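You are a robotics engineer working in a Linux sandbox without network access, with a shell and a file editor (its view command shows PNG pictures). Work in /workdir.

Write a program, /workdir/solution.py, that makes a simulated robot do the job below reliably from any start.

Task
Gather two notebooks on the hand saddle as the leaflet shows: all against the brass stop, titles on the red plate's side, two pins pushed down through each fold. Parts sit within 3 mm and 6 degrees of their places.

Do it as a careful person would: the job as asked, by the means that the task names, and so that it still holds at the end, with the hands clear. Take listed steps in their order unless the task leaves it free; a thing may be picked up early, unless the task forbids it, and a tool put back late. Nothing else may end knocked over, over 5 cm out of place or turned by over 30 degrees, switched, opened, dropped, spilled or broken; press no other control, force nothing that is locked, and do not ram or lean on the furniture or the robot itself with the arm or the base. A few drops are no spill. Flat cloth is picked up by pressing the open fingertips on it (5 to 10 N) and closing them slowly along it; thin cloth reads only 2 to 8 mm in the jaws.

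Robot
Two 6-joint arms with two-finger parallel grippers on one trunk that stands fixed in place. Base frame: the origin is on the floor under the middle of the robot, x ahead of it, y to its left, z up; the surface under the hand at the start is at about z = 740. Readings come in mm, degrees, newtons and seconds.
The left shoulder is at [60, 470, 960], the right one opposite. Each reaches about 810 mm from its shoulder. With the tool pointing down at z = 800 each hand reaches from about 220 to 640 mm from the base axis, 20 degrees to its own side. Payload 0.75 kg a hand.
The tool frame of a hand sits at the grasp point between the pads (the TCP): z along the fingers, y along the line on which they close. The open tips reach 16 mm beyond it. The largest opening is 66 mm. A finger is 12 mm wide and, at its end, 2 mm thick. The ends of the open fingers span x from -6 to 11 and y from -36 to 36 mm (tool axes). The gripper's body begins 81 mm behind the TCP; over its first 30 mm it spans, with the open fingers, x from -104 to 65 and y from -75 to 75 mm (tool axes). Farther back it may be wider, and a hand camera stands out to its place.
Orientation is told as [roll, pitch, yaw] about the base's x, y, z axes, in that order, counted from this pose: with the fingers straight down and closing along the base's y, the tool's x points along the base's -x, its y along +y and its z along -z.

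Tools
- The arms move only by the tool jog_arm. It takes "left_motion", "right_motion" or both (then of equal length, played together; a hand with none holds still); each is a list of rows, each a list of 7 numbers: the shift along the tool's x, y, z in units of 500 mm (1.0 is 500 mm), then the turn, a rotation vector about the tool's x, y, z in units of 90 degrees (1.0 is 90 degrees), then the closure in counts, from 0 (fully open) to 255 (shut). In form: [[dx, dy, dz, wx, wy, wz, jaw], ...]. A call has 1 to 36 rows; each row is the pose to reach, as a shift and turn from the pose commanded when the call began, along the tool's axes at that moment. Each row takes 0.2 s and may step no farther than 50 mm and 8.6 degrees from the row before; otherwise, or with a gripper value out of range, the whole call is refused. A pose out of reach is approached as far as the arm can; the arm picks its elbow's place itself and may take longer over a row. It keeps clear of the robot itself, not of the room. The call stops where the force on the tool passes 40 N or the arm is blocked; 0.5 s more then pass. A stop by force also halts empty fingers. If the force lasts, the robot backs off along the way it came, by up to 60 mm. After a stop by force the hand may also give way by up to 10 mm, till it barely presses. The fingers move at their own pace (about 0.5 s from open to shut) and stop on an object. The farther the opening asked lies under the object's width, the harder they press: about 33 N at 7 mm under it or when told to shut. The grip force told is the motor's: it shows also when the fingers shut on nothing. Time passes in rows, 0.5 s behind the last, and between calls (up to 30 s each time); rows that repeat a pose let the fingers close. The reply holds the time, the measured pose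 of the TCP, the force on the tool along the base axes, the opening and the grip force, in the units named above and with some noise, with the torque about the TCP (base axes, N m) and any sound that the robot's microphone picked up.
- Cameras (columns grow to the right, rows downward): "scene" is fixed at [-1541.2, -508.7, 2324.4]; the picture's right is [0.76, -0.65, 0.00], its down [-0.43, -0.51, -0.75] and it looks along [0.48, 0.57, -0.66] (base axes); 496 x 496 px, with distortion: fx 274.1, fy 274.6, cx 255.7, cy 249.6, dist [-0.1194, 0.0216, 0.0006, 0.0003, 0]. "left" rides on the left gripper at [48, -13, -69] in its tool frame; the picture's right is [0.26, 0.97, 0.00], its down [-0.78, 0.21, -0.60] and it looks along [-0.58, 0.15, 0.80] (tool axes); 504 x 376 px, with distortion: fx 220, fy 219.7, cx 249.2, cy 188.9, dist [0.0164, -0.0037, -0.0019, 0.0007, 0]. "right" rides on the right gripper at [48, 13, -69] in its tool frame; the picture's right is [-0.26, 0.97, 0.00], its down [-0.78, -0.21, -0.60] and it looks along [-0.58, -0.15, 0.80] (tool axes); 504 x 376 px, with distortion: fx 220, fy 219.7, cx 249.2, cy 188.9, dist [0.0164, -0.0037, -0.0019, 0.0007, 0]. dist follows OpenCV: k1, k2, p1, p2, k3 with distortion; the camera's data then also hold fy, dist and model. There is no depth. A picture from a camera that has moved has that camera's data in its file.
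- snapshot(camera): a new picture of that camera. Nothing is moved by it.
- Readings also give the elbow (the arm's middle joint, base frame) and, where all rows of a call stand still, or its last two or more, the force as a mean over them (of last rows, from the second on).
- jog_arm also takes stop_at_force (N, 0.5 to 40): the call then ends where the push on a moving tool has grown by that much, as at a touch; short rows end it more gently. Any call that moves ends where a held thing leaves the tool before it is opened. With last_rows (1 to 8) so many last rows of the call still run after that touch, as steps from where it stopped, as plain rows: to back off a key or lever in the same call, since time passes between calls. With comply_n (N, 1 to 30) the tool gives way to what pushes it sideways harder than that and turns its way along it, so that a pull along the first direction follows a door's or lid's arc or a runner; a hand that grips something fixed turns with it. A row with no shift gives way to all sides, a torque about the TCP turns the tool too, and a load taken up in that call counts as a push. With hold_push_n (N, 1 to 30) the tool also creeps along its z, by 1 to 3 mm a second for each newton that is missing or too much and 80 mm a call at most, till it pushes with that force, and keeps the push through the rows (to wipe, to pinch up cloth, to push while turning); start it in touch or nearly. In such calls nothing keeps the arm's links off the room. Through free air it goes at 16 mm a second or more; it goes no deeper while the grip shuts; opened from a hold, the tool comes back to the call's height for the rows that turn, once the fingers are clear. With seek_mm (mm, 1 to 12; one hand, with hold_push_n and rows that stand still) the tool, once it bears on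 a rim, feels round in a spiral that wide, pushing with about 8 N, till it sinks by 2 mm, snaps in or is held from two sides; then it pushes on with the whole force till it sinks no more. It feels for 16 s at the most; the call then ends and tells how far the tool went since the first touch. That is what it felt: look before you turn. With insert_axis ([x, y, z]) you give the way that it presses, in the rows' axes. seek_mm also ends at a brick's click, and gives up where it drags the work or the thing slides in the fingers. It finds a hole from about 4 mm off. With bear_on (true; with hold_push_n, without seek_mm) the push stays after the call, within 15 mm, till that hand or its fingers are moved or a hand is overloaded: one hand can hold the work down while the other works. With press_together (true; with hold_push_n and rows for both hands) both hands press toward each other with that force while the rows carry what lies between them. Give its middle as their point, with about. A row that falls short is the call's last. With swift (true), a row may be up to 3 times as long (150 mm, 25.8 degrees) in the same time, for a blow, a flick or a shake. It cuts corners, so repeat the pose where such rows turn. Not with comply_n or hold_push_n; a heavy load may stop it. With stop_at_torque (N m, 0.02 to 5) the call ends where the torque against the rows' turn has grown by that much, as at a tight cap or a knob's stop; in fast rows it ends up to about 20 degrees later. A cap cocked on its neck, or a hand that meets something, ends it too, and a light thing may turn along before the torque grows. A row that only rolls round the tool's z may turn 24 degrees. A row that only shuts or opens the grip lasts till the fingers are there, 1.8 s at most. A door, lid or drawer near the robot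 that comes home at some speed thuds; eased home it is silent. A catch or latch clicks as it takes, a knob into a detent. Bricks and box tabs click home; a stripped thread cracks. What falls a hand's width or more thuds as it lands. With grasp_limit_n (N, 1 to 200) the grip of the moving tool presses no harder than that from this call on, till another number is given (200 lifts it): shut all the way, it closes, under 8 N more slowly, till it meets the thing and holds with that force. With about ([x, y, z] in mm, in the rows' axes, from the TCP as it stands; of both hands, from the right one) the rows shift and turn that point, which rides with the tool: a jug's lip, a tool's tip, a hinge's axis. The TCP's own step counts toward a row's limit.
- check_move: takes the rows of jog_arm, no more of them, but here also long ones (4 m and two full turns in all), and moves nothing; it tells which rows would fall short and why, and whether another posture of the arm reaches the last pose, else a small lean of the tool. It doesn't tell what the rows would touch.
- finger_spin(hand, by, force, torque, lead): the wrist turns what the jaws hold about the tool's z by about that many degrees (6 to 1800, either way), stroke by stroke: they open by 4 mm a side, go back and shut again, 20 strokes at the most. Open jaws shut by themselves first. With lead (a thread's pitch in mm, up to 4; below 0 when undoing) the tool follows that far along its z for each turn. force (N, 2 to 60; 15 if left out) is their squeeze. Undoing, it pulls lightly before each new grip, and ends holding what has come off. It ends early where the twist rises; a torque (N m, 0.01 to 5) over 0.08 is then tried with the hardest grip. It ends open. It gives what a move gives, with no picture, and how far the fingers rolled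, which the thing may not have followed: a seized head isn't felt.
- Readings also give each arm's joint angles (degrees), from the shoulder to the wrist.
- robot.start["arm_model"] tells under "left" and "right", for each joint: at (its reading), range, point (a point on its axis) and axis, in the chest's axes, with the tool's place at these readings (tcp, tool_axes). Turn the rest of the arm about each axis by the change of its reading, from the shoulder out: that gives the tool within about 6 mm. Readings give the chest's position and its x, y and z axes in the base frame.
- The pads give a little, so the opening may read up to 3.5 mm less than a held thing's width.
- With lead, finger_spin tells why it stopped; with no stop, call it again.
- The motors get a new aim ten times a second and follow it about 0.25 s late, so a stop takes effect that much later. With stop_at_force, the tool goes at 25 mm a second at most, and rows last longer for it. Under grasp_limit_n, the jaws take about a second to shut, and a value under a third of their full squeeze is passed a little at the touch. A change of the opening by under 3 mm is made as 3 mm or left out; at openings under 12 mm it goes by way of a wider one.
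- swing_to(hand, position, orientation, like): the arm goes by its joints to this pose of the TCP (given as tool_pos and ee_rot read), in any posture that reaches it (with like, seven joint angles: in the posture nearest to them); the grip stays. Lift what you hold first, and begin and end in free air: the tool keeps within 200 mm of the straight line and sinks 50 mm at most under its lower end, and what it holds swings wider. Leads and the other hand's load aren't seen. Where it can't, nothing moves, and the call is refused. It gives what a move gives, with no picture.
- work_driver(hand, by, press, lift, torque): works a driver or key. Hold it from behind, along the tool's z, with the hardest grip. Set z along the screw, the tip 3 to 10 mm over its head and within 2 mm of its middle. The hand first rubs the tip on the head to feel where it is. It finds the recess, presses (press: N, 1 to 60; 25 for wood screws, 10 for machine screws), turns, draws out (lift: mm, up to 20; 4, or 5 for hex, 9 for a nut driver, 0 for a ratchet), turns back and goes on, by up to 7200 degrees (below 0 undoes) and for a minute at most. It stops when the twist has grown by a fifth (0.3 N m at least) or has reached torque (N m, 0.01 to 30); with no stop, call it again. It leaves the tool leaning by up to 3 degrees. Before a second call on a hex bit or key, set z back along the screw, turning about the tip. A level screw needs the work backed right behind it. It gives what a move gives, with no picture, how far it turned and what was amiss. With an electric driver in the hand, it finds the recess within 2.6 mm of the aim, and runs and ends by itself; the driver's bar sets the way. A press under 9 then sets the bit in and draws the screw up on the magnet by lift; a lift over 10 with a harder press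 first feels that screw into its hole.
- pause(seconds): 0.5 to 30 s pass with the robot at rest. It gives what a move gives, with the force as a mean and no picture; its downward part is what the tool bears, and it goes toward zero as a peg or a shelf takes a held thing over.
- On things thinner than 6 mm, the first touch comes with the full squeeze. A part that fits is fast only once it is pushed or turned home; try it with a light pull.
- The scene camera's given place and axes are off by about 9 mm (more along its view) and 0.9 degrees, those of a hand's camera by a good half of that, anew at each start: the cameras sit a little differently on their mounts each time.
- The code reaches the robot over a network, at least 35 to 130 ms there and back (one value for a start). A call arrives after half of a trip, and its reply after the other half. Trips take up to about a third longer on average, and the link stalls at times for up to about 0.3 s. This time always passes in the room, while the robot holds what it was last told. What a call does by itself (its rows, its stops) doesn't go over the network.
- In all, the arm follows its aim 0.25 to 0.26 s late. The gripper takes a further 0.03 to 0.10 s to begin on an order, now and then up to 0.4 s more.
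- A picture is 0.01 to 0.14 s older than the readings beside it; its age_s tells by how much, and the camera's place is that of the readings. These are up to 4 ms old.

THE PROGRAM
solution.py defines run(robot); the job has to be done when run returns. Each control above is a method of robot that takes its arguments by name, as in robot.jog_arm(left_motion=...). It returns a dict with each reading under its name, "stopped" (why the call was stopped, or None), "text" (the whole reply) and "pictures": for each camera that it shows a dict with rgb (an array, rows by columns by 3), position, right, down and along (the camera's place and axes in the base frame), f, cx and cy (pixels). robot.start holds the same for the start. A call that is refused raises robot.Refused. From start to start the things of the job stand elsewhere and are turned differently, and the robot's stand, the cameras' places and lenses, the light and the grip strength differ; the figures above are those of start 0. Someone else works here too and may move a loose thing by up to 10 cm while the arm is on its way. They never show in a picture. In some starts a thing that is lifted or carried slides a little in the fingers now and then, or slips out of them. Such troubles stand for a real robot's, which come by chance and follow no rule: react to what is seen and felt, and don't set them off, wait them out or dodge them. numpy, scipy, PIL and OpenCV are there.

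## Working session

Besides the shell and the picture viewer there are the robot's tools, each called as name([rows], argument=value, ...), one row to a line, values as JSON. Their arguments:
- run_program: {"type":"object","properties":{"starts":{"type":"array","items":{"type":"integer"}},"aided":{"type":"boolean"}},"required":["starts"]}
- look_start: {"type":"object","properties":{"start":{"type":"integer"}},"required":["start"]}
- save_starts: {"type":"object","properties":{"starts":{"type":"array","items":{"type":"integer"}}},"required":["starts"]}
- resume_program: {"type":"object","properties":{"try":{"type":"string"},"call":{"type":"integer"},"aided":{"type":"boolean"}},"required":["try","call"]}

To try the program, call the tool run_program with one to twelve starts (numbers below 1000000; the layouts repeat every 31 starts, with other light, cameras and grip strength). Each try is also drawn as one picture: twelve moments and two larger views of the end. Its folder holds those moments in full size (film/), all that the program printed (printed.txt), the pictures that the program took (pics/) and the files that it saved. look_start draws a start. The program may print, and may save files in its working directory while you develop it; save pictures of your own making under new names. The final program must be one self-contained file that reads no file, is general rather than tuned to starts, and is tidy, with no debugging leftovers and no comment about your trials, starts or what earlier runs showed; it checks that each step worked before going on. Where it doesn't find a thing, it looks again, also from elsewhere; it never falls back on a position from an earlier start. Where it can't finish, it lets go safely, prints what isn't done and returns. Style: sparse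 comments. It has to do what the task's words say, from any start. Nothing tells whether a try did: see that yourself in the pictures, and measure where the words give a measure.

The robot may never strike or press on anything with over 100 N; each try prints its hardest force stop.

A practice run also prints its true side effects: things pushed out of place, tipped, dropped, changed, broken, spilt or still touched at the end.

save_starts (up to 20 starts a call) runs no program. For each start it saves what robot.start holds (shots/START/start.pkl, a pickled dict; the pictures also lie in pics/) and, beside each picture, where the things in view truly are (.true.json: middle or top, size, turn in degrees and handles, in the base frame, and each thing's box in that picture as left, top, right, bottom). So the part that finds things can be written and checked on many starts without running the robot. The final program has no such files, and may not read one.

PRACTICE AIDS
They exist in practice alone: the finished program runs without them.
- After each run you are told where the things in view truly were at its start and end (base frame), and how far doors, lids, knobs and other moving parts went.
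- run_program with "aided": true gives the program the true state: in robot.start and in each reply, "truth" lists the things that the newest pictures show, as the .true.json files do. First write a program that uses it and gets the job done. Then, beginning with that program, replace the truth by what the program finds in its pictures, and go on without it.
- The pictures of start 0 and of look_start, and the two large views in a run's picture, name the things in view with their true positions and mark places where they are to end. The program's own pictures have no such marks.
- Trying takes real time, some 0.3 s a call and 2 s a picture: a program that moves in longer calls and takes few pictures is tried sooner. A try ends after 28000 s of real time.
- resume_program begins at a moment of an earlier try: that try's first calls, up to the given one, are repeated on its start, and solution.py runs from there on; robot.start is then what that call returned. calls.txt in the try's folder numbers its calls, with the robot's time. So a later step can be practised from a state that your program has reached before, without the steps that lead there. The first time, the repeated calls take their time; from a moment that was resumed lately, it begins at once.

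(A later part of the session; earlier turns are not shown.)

```bash
cd /workdir; cat src/d_plan.py
```

```text
# ---------------------------------------------------------------- choosing grasps

PINCH_DEPTH, FOLD_OPENING, LEAF_OPENING = 3.0, 36.0, 12.0
HOVER, GLIDE, WORST = 108.0, 16.0, 55.0
AIRBORNE = 14.0  # the cost of carrying a fold high up by its spine, from where it may drop
BOARD_PLACES = grid(np.arange(-360, 361, 30), np.arange(-120, 121, 10), np.arange(0, 360, 22.5))
NEARBY = grid(np.arange(-48, 49, 12), np.arange(-48, 49, 12), np.arange(-105, 106, 15))
Grasps = namedtuple("Grasps", "takes holds costs opening risk")
Plan = namedtuple("Plan", "cost hand grasps grasp goal tool")
NO_PLAN = Plan(np.inf, None, None, None, None, None)


def strain(hand, tools, margin=0):
    """How awkward each tool pose is; infinite where the arm cannot take it."""
    q, reach = joints(hand, tools), stretch(hand, tools) + margin
    room = np.minimum(q - JOINT_LOW, JOINT_HIGH - q).min(-1)
    cost = (np.maximum(reach - 575, 0) / 16) ** 2 + (np.maximum(reach - STEADY_REACH, 0) / 3) ** 2
    cost += (np.maximum(20 - room, 0) / 10) ** 2
    return np.where((reach < REACH) & (room > 6), cost, np.inf)


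def spine_grasps():
    """Tool poses in a fold's frame, as it is taken and as it is then held, and what speaks against each.

    The fingers lean along the ridge, so that one corner of each meets the spine.
    """
    rows = grid(np.arange(20, 61, 5), np.arange(-12, 13, 4), (-5, 0, 5), (1, -1), (1, -1))
    poses = [[shift(offset, 0, FOLD_HEIGHT - PINCH_DEPTH) @ turn(0, across * share) @ turn(1, along * way)
              @ turn(2, 90 - 90 * side) @ DOWN @ shift(*-TIP + (4.9 * side * way, 0, 0))
              for along, across, offset, way, side in rows] for share in (1, 0)]
    return Grasps(*np.array(poses), (((rows[:, :3] - (28, 0, 0)) / (22, 5, 3)) ** 2).sum(1) + 2, FOLD_OPENING, 1.2)


def leaf_grasps():
    """Grasps on both faces of one leaf, at an end of the fold; one finger reaches under the leaf."""
    takes, costs, fingers = [], [], finger_points(LEAF_OPENING, 25)
    for end, leaf, side, lean, depth, overlap in grid((1, -1), (1, -1), (1, -1), (25, 32, 40, 50, 60, 70), (40, 50, 60, 70), (5, 9)):
        ridge = shift(z=FOLD_HEIGHT - 1.5)
        take = (ridge @ turn(0, 20 * leaf) @ shift(end * (FOLD_LENGTH / 2 - overlap), 0, -depth) @ turn(1, end * lean)
                @ turn(2, 90 - 90 * side * end) @ DOWN @ shift(*-TIP - (4.9 * side, 0, 0)))
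        beyond = Obstacles([(ridge @ turn(0, -20 * leaf), hull(grid((-70, 70), (-0.6, 0.6), (-90, 1.5))))])
        if beyond.distance(apply(take, fingers)) > 2.5:
            takes.append(take)
            costs.append(((lean - 42) / 24) ** 2 + ((depth - 58) / 25) ** 2 + (9 - overlap) / 3 + (1 - side) / 2)
    return Grasps(np.array(takes), np.array(takes), np.array(costs), LEAF_OPENING, 0.3)


def end_pushes():
    """Poses in which the lowest corner of the shut fingertips meets an end of the ridge."""
    rows = grid((1, -1), (1, -1), (-25, 0, 25), (5, 15, 25, 35), np.arange(-40, 51, 10))
    poses = np.array([shift(end * FOLD_LENGTH / 2, 0, FOLD_HEIGHT) @ turn(2, yaw) @ turn(1, end * out)
                      @ pointing((0, 0, 0), 90 * side, lean) @ shift(*-TIP - (np.clip(lean / 4, -4.9, 4.9), 2.3 * end * side, 0))
                      for end, side, yaw, out, lean in rows])
    return Grasps(poses, poses, (((rows[:, 2:] - (0, 15, 30)) / (22, 14, 28)) ** 2).sum(1), 0.0, 0.0)


LEAVES, PINCHES, PUSHES = leaf_grasps(), spine_grasps(), end_pushes()


def backed(plan, distance):
    """The plan's grasp, drawn back along the way by which the fingers come."""
    return plan.grasp @ shift(z=-distance) if plan.grasps is LEAVES else raised(plan.grasp, distance)


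def clearance(hand, tool, opening, obstacles, others):
    """Least room round the hand: the body to everything, the fingers to all but what they work on."""
    body = np.r_[apply(tool, BODY), arm_points(hand, tool)]
    return min(obstacles.distance(body) - 4, others.distance(apply(tool, finger_points(opening))))


def crowding(room):
    return np.inf if room < 5 else (max(18 - room, 0) / 7) ** 2


def cheapest(plans):
    return min(plans, key=lambda plan: plan.cost, default=NO_PLAN)


def toil(hand, grasps, starts, goals):
    """The cost of carrying a fold between these tool poses."""
    turned = np.abs(joints(hand, goals) - joints(hand, starts)).max(-1)
    return grasps.risk * (np.linalg.norm((goals - starts)[..., :3, 3], axis=-1) + turned) / 110


class Planner:
    """Chooses hand and grasp for carrying one fold. A goal is a pair of a cost and the fold's pose."""

    def __init__(self, scene, fold):
        saddle = scene.things[1]
        self.scene, self.fold, self.stop = scene, fold, scene.frame(saddle)[:3, 3]
        self.all, self.own = Obstacles(scene.solids([fold])), Obstacles([(np.eye(4), fold.shape.hulls[0])])
        self.upright = Obstacles([solid for solid in scene.solids([fold, scene.things[0]]) if solid[1] is not TABLE])
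        self.beside = Obstacles([solid for solid in scene.solids([fold] + [t for t in scene.things if t.parent is saddle])
                                 if solid[1] is not saddle.shape.hulls[1]])

    def crowding(self, hand, grasps, place, grasp):
        room = clearance(hand, place @ grasp, grasps.opening, self.all, self.all if grasps is LEAVES else self.beside)
        return crowding(room) + crowding(self.own.distance(apply(grasp, BODY)) + 2)

    def strain(self, hand, grasps, place):
        """The cost of each grasp at a place. On the saddle only the outer end is free."""
        cost = strain(hand, place @ grasps.holds)
        if place[2, 3] < BOARD_Z + 20:
            return cost
        stop = apply(inv(place), self.stop)[0]
        cost += grasps.risk * np.minimum(strain(hand, raised(place, BOARD_Z + 50 + HOVER - place[2, 3]) @ grasps.holds), 4)
        if grasps is not PINCHES:
            return np.where(grasps.holds[:, 0, 3] * stop > 0, np.inf, cost)
        return cost + 1.2 * (grasps.holds[:, 0, 0] * stop < 0)

    def carry(self, start, goals, grasps, bound):
        options = []
        for hand in HANDS:
            takes = start @ grasps.takes
            pick = grasps.costs + strain(hand, takes)
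            for extra, goal in goals if pick.min() < bound else ():
                costs = pick + extra + self.strain(hand, grasps, goal) + toil(hand, grasps, takes, goal @ grasps.holds)
                options += [(costs[k], hand, k, goal) for k in np.flatnonzero(costs < bound)]
        best, picks = NO_PLAN._replace(cost=bound), {}
        for cost, hand, k, goal in sorted(options, key=lambda option: option[0])[:2500]:
            if cost >= best.cost:
                break
            if (hand, k) not in picks:
                picks[hand, k] = self.crowding(hand, grasps, start, grasps.takes[k])
            if cost + picks[hand, k] < best.cost:
                cost += picks[hand, k] + self.crowding(hand, grasps, goal, grasps.holds[k])
                best = cheapest([best, Plan(cost, hand, grasps, grasps.takes[k], goal, goal @ grasps.holds[k])])
        return best if best.hand else NO_PLAN

    def direct(self, start, goals, bound=WORST):
        """The better of a leaf grasp and a spine grasp, each with its own list of goals."""
        leaf = self.carry(start, goals[0], LEAVES, bound)
        return cheapest([leaf, self.carry(start, goals[1], PINCHES, min(bound, leaf.cost))])

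    def free(self, way, points):
        rooms = [self.upright.distance(apply(m, points)) for m in way]
        return min(rooms) > min(rooms[0] - 1, 5)

    def glide(self, start, plan):
        """The tool's straight way to a place on the board with the fold just above it, unless something is in it."""
        way, grasp = [raised(m, GLIDE) for m in line(start, plan.goal)], inv(plan.goal) @ plan.tool
        tools = [within_reach(plan.hand, m @ blend(plan.grasp, grasp, t)) for m, t in zip(way, np.linspace(0, 1, len(way)))]
        q = joints(plan.hand, np.array(tools))
        smooth = np.abs(np.diff(q, axis=0)).max() < 20 and ((q > JOINT_LOW) & (q < JOINT_HIGH)).all()
        return tools if smooth and self.free(way, FOLD_RIM) and self.free(tools, BODY) else None

    def guess(self, places, goals, kinds, spine=0.0):
        """Rough costs of carrying between each of the places and the goals."""
        guesses = np.full(len(places), np.inf)
        ends = [[self.beside.distance(apply(place, grid([end], (-12, 12), (60, 90)))) for place in places] for end in (-105, 105)]
        tight = (np.maximum(22 - np.array(ends), 0) / 9) ** 2
        for (grasps, options), hand in itertools.product(zip(kinds, goals), HANDS):
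            table = np.array([extra + grasps.costs + self.strain(hand, grasps, goal) for extra, goal in options])
            for k in np.argsort(table.min(0))[:160]:
                goal = options[table[:, k].argmin()][1]
                cost = table[:, k].min()
                cost += self.crowding(hand, grasps, goal, grasps.holds[k]) if cost < WORST else 0
                if cost < WORST:
                    tools = places @ grasps.holds[k]
                    cost += strain(hand, tools) + toil(hand, grasps, goal @ grasps.holds[k], tools)
                    guesses = np.minimum(guesses, cost + (tight[int(grasps.holds[k, 0, 3] > 0)] if grasps is LEAVES else spine))
        return guesses

    def relay(self, start, goals, bound=WORST):
        """The way to a free place on the board from which the fold can reach a goal; the cost is that of both ways."""
        board = self.scene.frame(self.scene.things[0])
        here = inv(board) @ start
        places = np.array([standing(*row, 0) for row in np.r_[BOARD_PLACES, NEARBY + (*here[:2, 3], heading(here))]])
        feet = places[:, :2] @ grid((-42, 42), (-32, 32), [0], [1]).T
        places = board @ places[(np.abs(feet).max(2) < (416, 156)).all(1)]
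        rooms = np.array([self.upright.distance(apply(place, FOLD_RIM)) for place in places])
        places, rooms = places[rooms > 7], rooms[rooms > 7]
        near = (np.linalg.norm((places - start)[:, :3, 3], axis=1) < 170) & (places[:, :3, 0] @ start[:3, 0] > -0.5)
        near[near] = [self.free([blend(start, place, t) for t in np.arange(0, 1, 0.2)], FOLD_RIM) for place in places[near]]
        guesses = (self.guess(places, [[(0, start)]] * 2, (LEAVES, PINCHES._replace(holds=PINCHES.takes)), AIRBORNE * ~near)
                   + self.guess(places, goals, (LEAVES, PINCHES)) + (np.maximum(30 - rooms, 0) / 14) ** 2)
        best = NO_PLAN._replace(cost=bound)
        for _ in range(24):
            if guesses.min(initial=np.inf) >= best.cost:
                break
            place = places[guesses.argmin()]
            guesses[(np.linalg.norm((places - place)[:, :3, 3], axis=1) < 25) & (places[:, :3, 0] @ place[:3, 0] > 0.97)] = np.inf
            first = self.direct(start, [[(0, place)]] * 2, best.cost)
            if first.grasps is PINCHES and not self.glide(start, first):
                first = self.direct(start, ([(0, place)], [(AIRBORNE, place)]), best.cost)
            if first.hand:
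                best = cheapest([best, first._replace(cost=first.cost + self.direct(place, goals, best.cost - first.cost).cost)])
        return best if best.hand else NO_PLAN


PIN_OPENING = 30.0
PIN_GRIP_DEPTH = 12.0


def pin_grasp(azimuth, lean):
    """Tool pose in a pin's frame; the wrist leans toward the azimuth, the camera below it."""
    return shift(z=-PIN_GRIP_DEPTH) @ turn(2, azimuth + 180) @ DOWN @ turn(1, -lean) @ shift(*-TIP)


PIN_LEANS, AZIMUTHS = np.arange(10, 86, 5), np.arange(0, 360, 10)
PIN_GRASPS = np.array([[pin_grasp(azimuth, lean) for azimuth in AZIMUTHS] for lean in PIN_LEANS])


def best_pin_grasp(scene, hand, pin, place, row, rise, margin):
    """Cost and tool pose for holding a pin at this place, and up to rise above it, with one of the leans."""
    tools, rest = place @ PIN_GRASPS[row], Obstacles(scene.solids([pin]))
    beside = Obstacles(scene.solids([pin] + [t for t in scene.things if t.kind in FOLDS and t.parent]))
    costs = np.maximum(strain(hand, tools, margin), strain(hand, raised(tools, rise), margin))
    costs = costs + stretch(hand, tools) / 60 - min(stretch(hand, tools)) / 60
    best = (np.inf, None)
    for k in np.argsort(costs):
        if costs[k] >= best[0]:
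            break
        room = clearance(hand, raised(tools[k], 3 * (place[2, 2] < 0.5)), PIN_OPENING, rest, beside) + 3
        best = min(best, (costs[k] + crowding(room), tools[k]), key=lambda option: option[0])
    return best


def pin_frame(scene, pin):
    """A pin's pose; one that stands in its block counts as upright."""
    return scene.frame(pin) if pin.stray else shift(*scene.frame(pin)[:3, 3])


def plan_pin(scene, pins, seat):
    """The cheapest cost, hand, pin, lean and tool poses for taking it and for pushing it into the seat."""
    best = (np.inf, None, None, None, None, None)
    for hand in HANDS:
        for row, lean in enumerate(PIN_LEANS):
            cost, push = best_pin_grasp(scene, hand, None, seat, row, 50, 12)
            cost += ((lean - 20) / 20) ** 2
            for pin in pins if cost < best[0] else ():
                more, take = best_pin_grasp(scene, hand, pin, pin_frame(scene, pin), row, 25, 0)
                if cost + more < best[0]:
                    best = (cost + more, hand, pin, row, take, push)
    return best


def viewpoint(scene, hand, target, wish, distance, solids=()):
    """A free tool pose whose camera sees the target, from about the direction that wish rates lowest."""
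    rows = grid(np.arange(0, 360, 15), (12, 24, 38, 52, 66, 80, 89), (0.85, 1, 1.25, 1.6, 2), np.arange(0, 360, 30))
    aim = Rotation.from_euler("ZYZ", np.c_[rows[:, 0], 270 - rows[:, 1], rows[:, 3]], degrees=True).as_matrix()
    toward = -aim[:, :, 2]
    cameras = np.tile(np.eye(4), (len(rows), 1, 1))
    cameras[:, :3, :3], cameras[:, :3, 3] = aim @ turn(0, -10)[:3, :3], target + toward * rows[:, 2:3] * distance
    tools = cameras @ inv(scene.mounts[hand])
    costs = wish(toward) + strain(hand, tools) + (np.log(rows[:, 2]) / 0.25) ** 2
    costs += np.linalg.norm(joints(hand, tools) - scene.readings[hand], axis=1) / 120 + 1.5 * (tools[:, 2, 2] > -0.35)
    obstacles = Obstacles(scene.solids() + list(solids))
    screens, points = Obstacles(list(solids)) if solids else None, np.r_[BODY, finger_points(OPEN)]
    for k in np.argsort(costs)[:min(np.isfinite(costs).sum(), 1500)]:
        if obstacles.distance(np.r_[apply(tools[k], points), arm_points(hand, tools[k])]) < 32:
            continue
        if screens and screens.distance(np.linspace(cameras[k, :3, 3], target, 15)[:-2]) < 6:
            continue
        return tools[k]
    return None
```

```bash
cd /workdir; sed -n 1,340p src/e_job.py
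```

```text
# ---------------------------------------------------------------- the job

LAYERS = (("white", "white"), ("yellow", "yellow"), ("blue", "blue"), ("teal", "purple"))
STOCK = ([("board", "wood"), ("saddle", "steel")] + [("section", colour) for pair in LAYERS[:3] for colour in pair]
         + [("cover", colour) for colour in LAYERS[3]] + [("pin", "red")] * 4)
FOLD_CENTRE = STOP_HALF + FOLD_LENGTH / 2
OVERHANG = 154.8 - STOP_HALF - FOLD_LENGTH
HOLES = [half * (FOLD_CENTRE + out) for out in (-FOLD_HOLE, FOLD_HOLE) for half in (1, -1)]
FULL_GRIP, FOLD_GRIP, SPINE = 200, 4, 4.1
PLATE = grid((-146, -48), (-56, -40), (12.6, 14))
SURE, LIKELY = 1.15, 0.9

# Doubts about a pose: three turns, then three shifts.
LOOSE = {"board": (0.03, 0.03, 3, 10, 10, 0.1), "saddle": (0.05, 0.05, 2, 4, 4, 0.1), "pin": (2, 2, 0, 3, 3, 1),
         "section": (3, 2, 2, 3, 3, 2), "cover": (3, 2, 2, 3, 3, 2)}
ASTRIDE, JOLT = (0.2, 0.1, 0.1, 2.5, 0.15, 0.1), (0.1, 0.1, 0.4, 1.2, 1.2, 0.3)
FOLD_SLIDE, PIN_SLIDE = (1.2, 1.2, 0.3, 1, 0.1, 0.4), (0.7, 0.7, 0, 0.2, 0.2, 0.3)


def outlooks(hand, variant):
    g, (dx, dy, yaw) = SIDE[hand], ((0, 0, 0), (-30, -45, -35), (15, 40, 30))[variant % 3]
    return [within_reach(hand, pointing((x + dx, (y + dy) * g, z), (turned + yaw) * g, lean), 585)
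            for x, y, z, turned, lean in ((330, 300, 1090, 5, -10), (480, 330, 1080, 5, -15),
                                          (400, 330, 1080, -70, -10), (370, 90, 1050, -10, 0))]


def parking(hand):
    return pointing((300, 430 * SIDE[hand], 1080), -72 * SIDE[hand], -10)


class Job:
    def __init__(self, robot):
        self.robot, self.scene = robot, Scene(STOCK)
        self.arms = {hand: Arm(robot, self.scene, hand) for hand in HANDS}
        self.board, self.saddle, *self.parts = self.scene.things
        self.stacks, self.pins, self.holes = {-1: [], 1: []}, [], list(HOLES)
        self.rounds, self.levels, self.plan, self.pin_lean = 0, dict.fromkeys(HANDS, 0.0), NO_PLAN, None

    @property
    def done(self):
        return self.stacks[-1] + self.stacks[1] + self.pins

    def loose(self, colour=None):
        busy = self.done + [arm.held for arm in self.arms.values()]
        return [t for t in self.parts if t not in busy and colour in (None, t.colour)]

    def on_saddle(self, thing):
        return inv(self.scene.frame(self.saddle)) @ self.scene.frame(thing)

    def other(self, arm):
        return self.arms[HANDS[arm.hand == "left"]]

    def look(self, arm, thing=None, spread=None, others=()):
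        expect(arm.holds or not arm.held, f"the {arm.held} slipped out")
        view = arm.snap()
        self.scene.observe(view, [thing])
        note(*odd(self, thing))
        if thing:
            self.scene.track(view, thing, spread, others)
        return view

    def park(self, arm):
        if np.linalg.norm(arm.tool[:3, 3] - parking(arm.hand)[:3, 3]) > 60:
            arm.travel(parking(arm.hand), 1.2)

    def take_over(self, hand):
        self.park(self.other(self.arms[hand]))
        return self.arms[hand]

    # ------------------------------------------------------------ finding

    def look_round(self):
        scene, views = self.scene, []
        for arm in (arm for arm in self.arms.values() if not arm.held):
            own = []
            if arm.opening < OPEN - 2:
                arm.grip(OPEN)
            for m in outlooks(arm.hand, self.rounds):
                arm.swing(m)
                own.append(arm.snap())
            arm.swing(parking(arm.hand))
            if arm.hand not in scene.mounts:
                scene.mounts[arm.hand] = fit_mount(own, arm.nominal_mount)
                for view in own:
                    view.mask_fingers(scene.mounts[arm.hand])
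            views += own
        self.rounds += 1
        return views

    def assign(self, things, found):
        """Gives the best of the found poses to the things that were nearest to them."""
        found = [item for item in distinct(found, 18 if things[0].kind == "pin" else 38) if item[0] > LIKELY][:len(things)]
        ways = np.array([np.linalg.norm(t.local[:3, 3] - m[:3, 3]) ** 0.5 for t in things for _, m in found])
        for thing in things:
            thing.score = 0.0
        for i, j in zip(*linear_sum_assignment(ways.reshape(len(things), -1))):
            thing, (things[i].score, m) = things[i], found[j]
            agreement = m[:3, 0] @ thing.local[:3, 0]
            thing.facing *= abs(agreement) > 0.7
            self.scene.put(thing, m @ turn(2, 180 * (agreement < 0)), LOOSE[thing.kind])

    def locate(self, views):
        """Finds the saddle and all loose things anew."""
        scene, doubt = self.scene, self.scene.cov.copy()
        for view in views:
            scene.observe(view, scene.things[1:])
        for view in views:
            scene.aim(view)
        scene.cov, centre = doubt, self.board.local[:2, 3]
        tops = ("steel", *(stack[-1].colour for stack in self.stacks.values() if stack))
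        self.assign([self.saddle], search(views, "saddle", tops, centre, 1))
        saddle, bare = scene.frame(self.saddle), [scene.masked(view, self.done) for view in views]
        for kind, colour in dict.fromkeys((t.kind, t.colour) for t in self.loose()):
            things = self.loose(colour)
            found = search(bare, kind, colour, centre, len(things), BOARD_Z + PIN_LENGTH * (kind == "pin"))
            for place in self.next_places(colour):
                m = saddle @ place
                found.append(refine(views, template(kind, colour), (*m[:2, 3], heading(m)), m[2, 3], 5, True))
            self.assign(things, found)
        self.sort_pins(bare)
        for view in views:
            scene.observe(view, [t for t in self.parts if not t.score])
        for thing in [t for t in self.loose() if t.kind == "cover"] + ([] if self.done else [self.saddle]):
            for view in views:
                scene.aim(view)
                scene.judge_facing(view, thing)
            if thing.facing < 0:
                scene.turn_round(thing)

    def sort_pins(self, views):
        """Tells the pins that stand in their blocks from those that have strayed, and looks for these."""
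        scene, pins = self.scene, self.loose("red")
        for pin in pins:
            pin.stray = pin.score < LIKELY + 0.1
            pin.block = pin.block if pin.stray else pin.local
        strays = [pin for pin in pins if pin.stray]
        if strays and self.pin_lean is not None:
            views = [scene.masked(view, [pin for pin in pins if not pin.stray]) for view in views]
            for view in views:
                view.blank([apply(inv(view.camera) @ scene.frame(self.saddle), PLATE)], 3)
            self.assign(strays, stray_heads(views, self.board.local[:2, 3], len(strays)))

    def next_places(self, colour):
        """Where on the saddle a fold of this colour may have landed."""
        return [shift(half * (FOLD_CENTRE + gap), 0, SEAT_HEIGHTS[len(stack)]) for half, stack in self.stacks.items()
                for gap in (3, 25, 50) if len(stack) < len(LAYERS) and LAYERS[len(stack)][half > 0] == colour]

    def survey(self):
        """Looks over the board, and from further places while anything is in doubt."""
        scene, views, first = self.scene, [], not self.rounds
        wanted = [self.saddle] + ([] if any(arm.held for arm in self.arms.values()) else self.loose())
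        for _ in range(3):
            views += self.look_round()
            now = dict(scene.readings)
            if first:
                scene.reset()
                scene.put(self.board, find_board(scene, views), LOOSE["board"])
            self.locate(views)
            scene.readings.update(now)
            note("survey", [round(t.facing, 1) for t in scene.things if t.kind in ("saddle", "cover")], [round(t.score, 1) for t in scene.things[1:]])
            if all(t.score > SURE and (t.facing > 0.8 or t.kind in ("section", "pin")) for t in wanted):
                break
        if not self.saddle.score:
            raise Impasse("the saddle is not to be seen")

    def confirm_saddle(self, arm):
        """Judges by the last picture or, where that leaves a doubt, by one of the parked hand."""
        def verdict():
            samples = sum(t.samples for t in things)
            note("saddle", samples, round(sum(t.samples * t.support for t in things) / max(samples, 1), 2))
            return np.sign(sum(t.samples * (t.support - 0.5) for t in things)) * (samples >= 30)

        things = [self.saddle] + [stack[-1] for stack in self.stacks.values() if stack and stack[-1].tracked]
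        first = verdict()
        if first <= 0:
            self.look(self.other(arm))
            expect((verdict() or first) >= 0, "the saddle is not where it was")

    # ------------------------------------------------------------ folds

    def seat(self, fold, half):
        """The fold's place in the saddle's frame; a section may face either way."""
        turned = fold.kind == "section" and self.on_saddle(fold)[0, 0] < 0
        return shift(half * FOLD_CENTRE, 0, SEAT_HEIGHTS[len(self.stacks[half])]) @ turn(2, 180 * turned)

    def gap(self, fold, half):
        return half * self.on_saddle(fold)[0, 3] - FOLD_CENTRE

    def goals(self, fold, half):
        """Where to let go with a leaf grasp, whose finger needs the end to overhang, and with a spine grasp.

        For the sake of reach the fold may be rolled; a rolled leaf is let go from higher up.
        """
        def goal(gap, roll, pivot, rise, flip):
            return seat @ shift(half * gap, 0, pivot + rise) @ turn(0, roll) @ turn(2, flip) @ shift(z=-pivot)

        seat = self.scene.frame(self.saddle) @ shift(*self.seat(fold, half)[:3, 3])
        flips = (0,) if fold.kind == "cover" else (0, 180)
        return ([(extra + (roll / 10) ** 2, goal(gap, roll, 25, 7 + 1.5 * abs(roll), flip))
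                 for gap, extra in ((32, 0), (48, 1.5)) for roll in range(-32, 33, 8) for flip in flips],
                [(AIRBORNE + extra + (roll / 6) ** 2, goal(gap, roll, FOLD_HEIGHT, 0, flip))
                 for gap, extra in ((3, 0), (24, 1), (42, 2)) for roll in range(-18, 19, 6) for flip in flips])

    def sight(self, arm, fold, scale=1.0, others=()):
        view = self.look(arm, fold, scale * np.array(ASTRIDE if fold.parent else (1, 1, 1, 2, 2, 1)), others)
        check("pick", self, fold)
        expect(fold.support > 0.6, f"the {fold} is not where it was")
        if fold.kind == "cover":
            self.scene.judge_facing(view, fold)
            note("facing", round(fold.facing, 1))
            expect(fold.facing > 0, f"the {fold} faces the other way")

    def approach(self, arm, fold, plan):
        """Brings the open fingers to both sides of the ridge or of a leaf."""
        arm.open_to(plan.grasps.opening)
        arm.travel(self.scene.frame(fold) @ backed(plan, 65))
        for distance, speed in ((27, 0.4), (0, 0.3)):
            self.sight(arm, fold)
            expect(arm.go(self.scene.frame(fold) @ backed(plan, distance), speed), f"the way to the {fold} is blocked")

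    def pinch(self, arm, fold, grasp):
        """Closes lightly on the very spine, as the slanted leaves squeeze out of a grip. The opening tells the depth."""
        for attempt in range(12):
            self.sight(arm, fold, 0.5)
            spine, level = self.scene.frame(fold) @ grasp, self.levels[arm.hand]
            arm.trim(raised(spine, level), tolerance=(1.5, 1.5, 0.5))
            arm.grip(0, FOLD_GRIP)
            height = (apply(arm.tool, TIP) - apply(spine, TIP))[2]
            depth = max((arm.opening - SPINE) / (2 * SLOPE), -3)
            note("pinch", round(level, 1), f"{height:.1f}:{arm.opening}")
            if SPINE - 0.55 - 0.05 * attempt < arm.opening < SPINE + 0.5 + 0.04 * attempt:
                return
            better = 0.6 * (height + depth - level)
            self.levels[arm.hand] = np.clip(level + (better if arm.opening > SPINE else min(better, 0)), -6, 6)
            arm.grip(16)
        raise Trouble(f"the fingers find no hold on the {fold}")

    def lift_by_leaf(self, arm, fold, grasp):
        self.sight(arm, fold)
        arm.trim(self.scene.frame(fold) @ grasp, tolerance=(1.2, 1.2, 2.5))
        arm.grip(0, FULL_GRIP)
        note("leaf", arm.opening)
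        self.take(arm, fold, arm.tool, apply(grasp, TIP), (1.5, 1, 1.5, 1, 0.5, 1))
        arm.go(raised(arm.tool, 8), 0.15)

    def lift_by_spine(self, arm, fold, grasp):
        """Takes a fold up; its spine swivels to lie flat between the fingers."""
        for _ in range(5):
            self.pinch(arm, fold, grasp)
            closed = arm.tool
            arm.go(raised(closed, 8), 0.1)
            note("lifted", arm.opening)
            if arm.opening > SPINE - 1:
                point = (apply(grasp, TIP)[0], 0, FOLD_HEIGHT - PINCH_DEPTH)
                self.take(arm, fold, closed, point, (3, 2, 2, 1.5, 0.5, 1.5))
                swivel = Rotation.from_rotvec(0.8 * np.cross((0, 1, 0), fold.local[1, :3]) * np.sign(fold.local[1, 1]))
                fold.local = fold.local @ shift(*point) @ pose(swivel.as_matrix()) @ inv(shift(*point))
                return
            if arm.opening > 1.6:
                arm.go(closed, 0.1, free=False)
            arm.grip(16)
        raise Trouble(f"the {fold} does not stay in the fingers")

    def take(self, arm, thing, tool, point, spread):
        """Notes that the fingers, at this pose, have centred a point of the thing between them."""
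        thing.origin = self.scene.frame(thing)
        local = inv(tool) @ thing.origin
        local[1, 3] -= apply(local, point)[1]
        self.scene.put(thing, local, spread, arm.hand)
        arm.held, arm.width = thing, arm.opening

    def release(self, arm, place, parent=None):
        thing, arm.held = arm.held, None
        self.scene.put(thing, place, np.zeros(6), parent)
        arm.grip(PIN_OPENING if thing.kind == "pin" else self.plan.grasps.opening)

    def watch_fold(self, arm, fold):
        self.look(arm, fold, FOLD_SLIDE)
        check("held", self, fold)
        expect(fold.support > 0.5, f"the {fold} has shifted in the fingers")

    def hang(self, arm, fold, half, plan):
        saddle = self.scene.frame(self.saddle)
        planned, slant = inv(saddle) @ plan.goal, (inv(saddle) @ plan.tool)[:3, :3]
        wide, top = abs(planned[0, 3]) - FOLD_CENTRE, apply(planned, (0, 0, FOLD_HEIGHT))
        hover = self.seat(fold, half)[2, 3] + HOVER - planned[2, 3]

        def tool(gap, height):
            rot = slant @ fold.local[:3, :3]
            rot = Rotation.from_rotvec(np.cross(rot[:, 0], planned[:3, 0])).as_matrix() @ rot
            ridge = pose(rot, top + (half * (gap - wide), 0, height))
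            return self.scene.frame(self.saddle) @ ridge @ shift(z=-FOLD_HEIGHT) @ inv(fold.local)

        arm.travel(tool(max(wide, 22), hover))
        self.watch_fold(arm, fold)
        self.confirm_saddle(arm)
        arm.go(tool(max(wide, 14), hover / 2), 0.5)
        self.watch_fold(arm, fold)
        steps = ((wide, 16), (wide, 1)) if wide > 10 else ((5, 22), (-1, 14), (-1.5, 1))
        for number, (gap, height) in enumerate(steps):
            if arm.holds and number:
                self.look(arm, fold, FOLD_SLIDE)
                check("held", self, fold)
            if arm.holds:
                arm.go(tool(gap, height), 0.25, free=False)
        self.release(arm, shift(half * np.clip(self.gap(fold, half), 0.5, 60)) @ self.seat(fold, half), self.saddle)
        self.leave(arm, fold, half)

    def draw_back(self, arm):
        """The way out of the last grasp on a fold."""
        out = arm.tool @ shift(z=-35 * (self.plan.grasps is LEAVES))
        return line(arm.tool, out) + line(out, raised(out, 50))[1:]

    def leave(self, arm, fold, half):
        """Rises from a fold on the saddle and looks where it has come to rest."""
        self.scene.loosen(self.saddle, (0, 0, 0.2, 1.2, 0.5, 0))
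        for lower in self.stacks[half]:
            lower.tracked = False
        way = self.draw_back(arm)
        inward = pose(pos=-half * 35 * (self.plan.grasps is not LEAVES) * self.scene.frame(self.saddle)[:3, 0]) @ way[-1]
        arm.follow(way + line(way[-1], inward)[1:], 0.5)
        self.look(arm, fold, ASTRIDE)
        check("left", self, fold)
        expect(fold.support > 0.55, f"the {fold} did not settle on the saddle")

    def slide(self, fold, half):
        """Pushes a fold along the saddle, the fingertips passing just over its end; tells whether it is at the stop."""
        scene, seat = self.scene, self.seat(fold, half)
        plan = Planner(scene, fold).carry(scene.frame(fold), [(0, scene.frame(self.saddle) @ seat)], PUSHES, WORST)
        note("slide plan", fold, plan.hand, round(plan.cost, 1), describe(plan.grasp))
        expect(plan.hand, f"the {fold} cannot be reached")
        arm, room = self.take_over(plan.hand), seat[2, 3] + FOLD_HEIGHT - RIDGE_Z
        depth = min(room / 2, 6)

        def tool(gap, rise=0.0):
            return scene.frame(self.saddle) @ shift(half * gap, 0, rise - depth) @ seat @ plan.grasp

        def pushed(gap):
            """Moves the fingertips in to this gap and tells how far short they stay."""
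```

```bash
cd /workdir; sed -n 340,700p src/e_job.py
```

```text
            """Moves the fingertips in to this gap and tells how far short they stay."""
            before = self.gap(fold, half)
            arm.go(tool(gap), 0.15, free=False)
            short = half * ((arm.tool - tool(gap))[:3, 3] @ scene.frame(self.saddle)[:3, 0])
            scene.put(fold, shift(half * np.clip(gap + short, 0.3, before)) @ seat, (0, 0, 0, 1.5, 0, 0), self.saddle)
            return short, [half * seat[0, 0] * (before - self.gap(fold, half))]

        arm.open_to(0)
        arm.travel(tool(max(self.gap(fold, half) + 12, OVERHANG + 8), 30))
        self.sight(arm, fold)
        for attempt in range(4):
            expect(arm.go(tool(max(self.gap(fold, half) + 7, OVERHANG + 4)), 0.3), f"the way to the {fold} is blocked")
            self.sight(arm, fold)
            if self.gap(fold, half) > OVERHANG + 6:
                self.sight(arm, fold, others=pushed(OVERHANG + 4)[1])
            arm.trim(tool(OVERHANG + 4), tolerance=(1.5, 1.5, max(room / 2 - 1.5, 0.8)), tries=6)
            note("z0", round((arm.tool - tool(0))[2, 3], 1))
            short, unmoved = pushed(-1.5 - 0.7 * attempt)
            note("z1", round((arm.tool - tool(0))[2, 3], 1), arm.force)
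            arm.go(tool(OVERHANG + 4, 25), 0.4, free=False)
            self.sight(arm, fold, others=unmoved)
            note("pushed", f"{depth:.1f} short {short:.1f} gap {self.gap(fold, half):.1f}")
            home = self.gap(fold, half) < min(1.2 + 0.5 * attempt, 2.2)
            if home:
                break
            depth = np.clip(depth + (-1 if short > 8 else 1) * (self.gap(fold, half) > 4), -1, room + 1)
        arm.go(raised(arm.tool, 30), 0.6)
        return home

    def set_down(self, arm, place, way=None):
        thing = arm.held
        if way:
            expect(arm.follow(line(arm.tool, way[0]) + way[1:], 0.4), f"the {thing} was stopped on its way")
        else:
            arm.travel(raised(place @ inv(thing.local), 30))
        self.look(arm, thing, FOLD_SLIDE)
        arm.go(raised(place @ inv(thing.local), 1), 0.2, free=False)
        self.release(arm, place)
        arm.follow(line(arm.tool, raised(arm.tool, 60)) if thing.kind == "pin" else self.draw_back(arm), 0.5)
        self.look(arm, thing, (1, 1, 3, 4, 4, 1))
        check("set", self, thing)

    def route(self, fold, half):
        """The best plan for a fold, and whether it leads straight to the saddle or to a better place on the board."""
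        planner, start, goals = Planner(self.scene, fold), self.scene.frame(fold), self.goals(fold, half)
        direct = planner.direct(start, goals)
        relay = planner.relay(start, goals, min(direct.cost - 1.5, WORST)) if direct.cost > 5 else NO_PLAN
        return (relay, False) if relay.hand else (direct, True)

    def carry(self, fold, half):
        plan, direct = self.route(fold, half)
        note("plan", fold, half, plan.hand, round(plan.cost, 1), direct, "LEAF" if plan.grasps is LEAVES else "SPINE", describe(plan.grasp), plan.hand and untwist(inv(self.scene.frame(self.saddle)) @ plan.goal))
        expect(plan.hand, f"the {fold} cannot be reached")
        arm, self.plan = self.take_over(plan.hand), plan
        self.approach(arm, fold, plan)
        (self.lift_by_leaf if plan.grasps is LEAVES else self.lift_by_spine)(arm, fold, plan.grasp)
        way = plan.grasps is PINCHES and not direct and Planner(self.scene, fold).glide(fold.origin, plan)
        note("glide", bool(way)) if plan.grasps is PINCHES else 0
        if way:
            return self.set_down(arm, plan.goal, way)
        arm.go(raised(arm.tool, 40), 0.6)
        self.watch_fold(arm, fold)
        if direct:
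            self.hang(arm, fold, half, plan)
        else:
            self.set_down(arm, plan.goal)

    def gather(self, fold, half):
        """Brings a fold nearer to its place; tells whether it is there."""
        expect(fold.score, f"the {fold} is not to be seen standing")
        off, gap = untwist(inv(self.seat(fold, half)) @ self.on_saddle(fold)), self.gap(fold, half)
        astride = np.abs(off[:3]).max() < 4 and np.abs(off[4:]).max() < 3.5 and -3 < gap < 70
        if not astride:
            self.carry(fold, half)
        elif (gap < 1.5 and fold.parent is self.saddle) or self.slide(fold, half):
            self.scene.put(fold, shift(half * 0.6) @ self.seat(fold, half), (0, 0, 0, 0.7, 0, 0), self.saddle)
            return True

    # ------------------------------------------------------------ pins

    def inspect(self, pin):
        """Finds out from close by how a stray pin lies."""
        scene, head, views = self.scene, apply(self.scene.frame(pin), (0, 0, -PIN_HEAD / 2)), []
        arm = self.take_over(min(HANDS, key=lambda hand: np.linalg.norm(head - shoulder(hand))))
        arm.open_to(OPEN)
        for _ in range(2):
            taken = [unit(view.camera[:3, 3] - head) for view in views]
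            post = viewpoint(scene, arm.hand, head, lambda d: 6 * (1 - d[:, 2]) + sum(60 * np.maximum(d @ t - 0.75, 0) for t in taken),
                             150, scene.solids([pin]))
            expect(post is not None, "a fallen pin cannot be looked at")
            arm.travel(post)
            views.append(self.look(arm))
        for view in views:
            scene.aim(view)
        before, results = scene.state(), []
        for top, m in pin_poses(views, head):
            scene.restore(before)
            scene.put(pin, m, (3, 3, 0, 1.5, 1.5, 1.5))
            for view in views:
                scene.fit(view, [pin])
                top += pin.support
            results.append((top, scene.state()))
        top, state = max(results, key=lambda result: result[0])
        scene.restore(state)
        note("inspect", [round(r[0], 1) for r in results], scene.frame(pin)[:3, 3], scene.frame(pin)[:3, 2] * 10)
        check("stray", self, pin)
        expect(top > 2.5, "a fallen pin is not to be made out")

    def pick_pin(self, arm, pin, take):
        scene = self.scene
        grasp = inv(pin_frame(scene, pin)) @ take

        def tool(height):
            return raised(pin_frame(scene, pin) @ grasp, height)

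        scene.put(pin, pin_frame(scene, pin), (3, 3, 0, 3, 3, 2 if pin.stray else 0.7))
        arm.open_to(PIN_OPENING)
        arm.travel(tool(60))
        for height, spread in ((28, 1), (0, 1), (None, 0.5)):
            self.look(arm, pin, (spread, spread, 0, spread, spread, spread if pin.stray else 0.1))
            check("pick", self, pin)
            expect(pin.support > 0.55, "a pin is not where it was")
            if height is not None:
                expect(arm.go(tool(height), 0.4), "the way to a pin is blocked")
        arm.trim(tool(-1.5 * pin.stray), tolerance=(0.8, 0.8, 1 if pin.stray else 2))
        arm.grip(0, FULL_GRIP)
        note("grip", arm.opening)
        expect(8 < arm.opening < 27, "the fingers missed a pin")
        self.take(arm, pin, arm.tool, (0, 0, -PIN_GRIP_DEPTH), (3, 3, 0, 1, 1, 1))
        self.draw(arm, pin)

    def draw(self, arm, pin):
        """Lifts a pin out of its block, without forcing one that jams."""
        start = arm.tool
        for _ in range(5):
            if arm.go(raised(start, 40), 0.2, stop_at_force=22) or arm.tool[2, 3] > start[2, 3] + 28:
                self.look(arm, pin, PIN_SLIDE)
                check("held", self, pin)
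                return
        arm.go(start, 0.1, free=False)
        self.release(arm, pin.origin)
        arm.go(raised(start, 50), 0.4)
        raise Trouble("a pin sticks in its block")

    def insert(self, arm, x, push):
        scene, pin, helper = self.scene, arm.held, self.other(arm)

        def hole():
            return apply(scene.frame(self.saddle), (x, 0, HOLE_Z))

        def tool(height, aim=(0, 0)):
            """Holds the pin upright with its tip this far along the way that it will sink."""
            held, way = push @ pin.local, arm.sink_axes(hole())[2]
            upright = Rotation.from_rotvec(np.cross(held[:3, 2], (0, 0, 1))).as_matrix() @ held[:3, :3]
            arc = max(height + 2, 0) * way * (1, 1, 0) / way[2]
            aside = scene.frame(self.saddle)[:3, :2] @ aim
            return pose(upright, hole() + aside + arc + (0, 0, PIN_LENGTH + height)) @ inv(pin.local)

        def point():
            return apply(pin.local, (0, 0, -PIN_LENGTH))

        def watch(scale=1.0):
            """The tip's offset from the hole, in the saddle's axes, and whether the shaft is seen to pass outside."""
            views = [self.look(viewer, pin, scale * share * np.array(PIN_SLIDE)) for viewer, share in viewers]
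            off = apply(self.on_saddle(pin), (0, 0, -PIN_LENGTH)) - (x, 0, HOLE_Z)
            note("tip", f"{pin.support:.2f}/{pin.samples}", off, arm.force[2], truerr(self, pin))
            return off, off[2] < -6 and any(scene.shaft_outside(view, x, -off[2] - 1) for view in views)

        def descend(aim):
            """Takes the tip down by stages for as long as it stays inside; tells where it got to."""
            arm.sink(apply(arm.tool, point())[2] - hole()[2] + 12)
            for least, leeway, heights in ((6, 2.9, [-23]), (14.5, 3.4, [-32, -46])):
                off, outside = watch(least / 6)
                if outside or -off[2] < least or abs(off[1]) > leeway or abs(off[0]) > 4.5:
                    return False, off
                for height in heights:
                    arm.go(tool(height, aim * (height > -30) / 2), 0.1, free=False)
            for height in (-50, -54, None):
                off, outside = watch(2)
                astray = outside or abs(off[1]) > 4.5 or pin.support < 0.5
                if astray or off[2] < -40 or not height:
                    return not astray and off[2] < -30, off
                arm.go(tool(height), 0.1, free=False)

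        arm.travel(tool(30))
        scene.loosen(self.saddle, JOLT)
        self.look(arm, pin, np.multiply(PIN_SLIDE, 2))
        self.confirm_saddle(arm)
        own = unit(((push @ scene.mounts[arm.hand])[:3, 3] - hole()) * (1, 1, 0))

        def wish(ways):
            return 2 / np.maximum(1 - (unit(ways[:, :2]) @ own[:2]) ** 2, 0.01) + (np.maximum(ways[:, 2] - 0.5, 0) / 0.25) ** 2

        post = viewpoint(scene, helper.hand, hole() + (0, 0, 12), wish, 150, arm_solids(arm.hand, tool(0)) + arm_solids(arm.hand, tool(-42)))
        viewers = [(arm, 1)] if post is None else [(helper, 1), (arm, 0.5)]
        if post is not None:
            helper.open_to(OPEN)
            helper.travel(post)
            note("post", apply(inv(scene.frame(self.saddle)), (post @ scene.mounts[helper.hand])[:3, 3]) - (x, 0, HOLE_Z), "own", own @ scene.frame(self.saddle)[:3, :3] * 10)
            self.look(helper, pin, PIN_SLIDE)
        aim = np.array([0.5 * np.sign(x), 0])
        for attempt in range(9):
            expect(attempt < 8, "a pin does not find its hole")
            arm.go(tool(9, aim), 0.2)
            for number in range(8):
                height = watch(4 if attempt and not number else 1)[0][2]
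                miss = apply(tool(height, aim), point()) - apply(arm.tool, point())
                if np.linalg.norm(miss) < 0.8 and 1.5 < height < 15:
                    break
                arm.trim(tool(8, aim), point(), (0.55, 0.55, 5), 8, arm.sink_axes(hole()))
            down, off = descend(aim)
            if down:
                break
            note("MISS", aim)
            # A lower fold that holds the pin up can only lie farther from the stop.
            aim = np.array([np.sign(x) * ((abs(aim[0]) + 0.9 * (off[2] < -2.5)) % 2.8), np.clip(aim[1] / 2 - off[1] / 3, -1.2, 1.2)])
        self.release(arm, shift(x, 0, PIN_SEAT_Z), self.saddle)
        arm.go(raised(arm.tool, 35), 0.4)
        self.look(arm, pin, (1, 1, 0, 0.7, 0.7, 1.5))
        check("done", self, pin)
        arm.go(raised(arm.tool, 30), 0.6)
        expect(pin.support > 0.55 and np.linalg.norm(pin.local[:3, 3] - (x, 0, PIN_SEAT_Z)) < 4, "a pin is not down in its hole")
        return pin

    def fasten(self):
        """Sets a pin into the first open hole; a stray pin goes first, into the hole that suits it."""
        scene = self.scene
        seats = {x: scene.frame(self.saddle) @ shift(x, 0, PIN_SEAT_Z) for x in self.holes}
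        arm = next((arm for arm in self.arms.values() if arm.held), None)
        if arm:
            push = best_pin_grasp(scene, arm.hand, arm.held, seats[self.holes[0]], self.pin_lean, 50, 12)[1]
            expect(push is not None, "a hole cannot be reached")
        else:
            pins = [t for t in self.loose("red") if t.score]
            expect(pins, "no pin is to be seen")
            strays = [t for t in pins if t.stray][:1]
            for pin in strays:
                self.inspect(pin)
                for x, seat in seats.items():
                    if np.linalg.norm(scene.frame(pin)[:3, 3] - seat[:3, 3]) < 3:
                        return self.pinned(pin, x)
            plans = {x: plan_pin(scene, strays or pins, seats[x]) for x in (self.holes if strays else self.holes[:1])}
            self.holes.sort(key=lambda x: plans[x][0] if x in plans else np.inf)
            cost, hand, pin, lean, take, push = plans[self.holes[0]]
            note("pin plan", self.holes[0], hand, round(cost, 1), hand and describe(inv(scene.frame(self.saddle)) @ push))
            expect(hand, "a pin or its hole cannot be reached")
            arm, self.pin_lean = self.take_over(hand), lean
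            self.pick_pin(arm, pin, take)
        return self.pinned(self.insert(arm, self.holes[0], push), self.holes[0])

    def pinned(self, pin, x):
        self.scene.put(pin, shift(x, 0, PIN_SEAT_Z), (1, 1, 0, 0.5, 0.5, 0.5), self.saddle)
        self.pins.append(pin)
        self.holes = [other for other in HOLES if other in self.holes and other != x]
        return True

    # ------------------------------------------------------------ the whole

    def free_hands(self, keep=()):
        """Puts back what the hands still hold, but for the kinds to keep, and parks them."""
        for arm in sorted(self.arms.values(), key=lambda arm: bool(arm.held)):
            if arm.held and not arm.holds:
                self.release(arm, self.scene.frame(arm.held))
            elif arm.held and arm.held.kind not in keep:
                self.set_down(arm, arm.held.origin)
            elif not arm.held and arm.opening < PIN_OPENING - 2:
                arm.grip(PIN_OPENING)
            self.park(arm)
        for thing in self.loose():
            if thing.parent:
                self.scene.put(thing, self.scene.frame(thing), LOOSE[thing.kind])

    def persist(self, step, *arguments):
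        """Repeats a step till it is done; after a mishap everything is looked for again."""
        mishaps = []
        for _ in range(12):
            try:
                if mishaps and mishaps[-1]:
                    self.free_hands(keep=("pin",))
                    self.survey()
                    mishaps.append(None)
                if step(*arguments):
                    return
            except (Trouble, self.robot.Refused) as trouble:
                note("TROUBLE", trouble)
                mishaps.append(str(trouble))
                if mishaps.count(mishaps[-1]) > 3:
                    break
        raise Impasse(next((trouble for trouble in mishaps[::-1] if trouble), "a fold does not come up to the stop"))

    def effort(self, folds, half):
        plans = [self.route(fold, side) for fold, side in zip(folds, (half, -half))]
        return sum(plan.cost + 3 * (not direct) for plan, direct in plans)

    def work(self):
        self.arms["right"].swing(parking("right"))
        self.survey()
        self.assemble()

    def assemble(self):
        left_half = 1 if self.scene.frame(self.saddle)[1, 0] > 0 else -1
        for layer, colours in enumerate(LAYERS):
            for half in (half for half in (left_half, -left_half)[::1 if layer % 2 else -1] if len(self.stacks[half]) == layer):
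                folds = sorted(self.loose(colours[half > 0]), key=lambda t: -t.local[1, 3] * half * left_half)
                if len(folds) == 2 and self.effort(folds, half) > 22:
                    folds = min(folds, folds[::-1], key=lambda order: self.effort(order, half))
                self.persist(self.gather, folds[0], half)
                self.stacks[half].append(folds[0])
        while self.holes:
            self.persist(self.fasten)


def run(robot):
    job = Job(robot)
    try:
        job.work()
    except Exception as reason:
        note(traceback.format_exc()) if not isinstance(reason, Impasse) else 0
        print(f"Not done, as {reason}. Still to place:", ", ".join(str(t) for t in job.parts if t not in job.done))
    for _ in range(3):
        try:
            return job.free_hands()
        except (Trouble, robot.Refused) as reason:
            print(f"The hands are not clear yet, as {reason}.")
```

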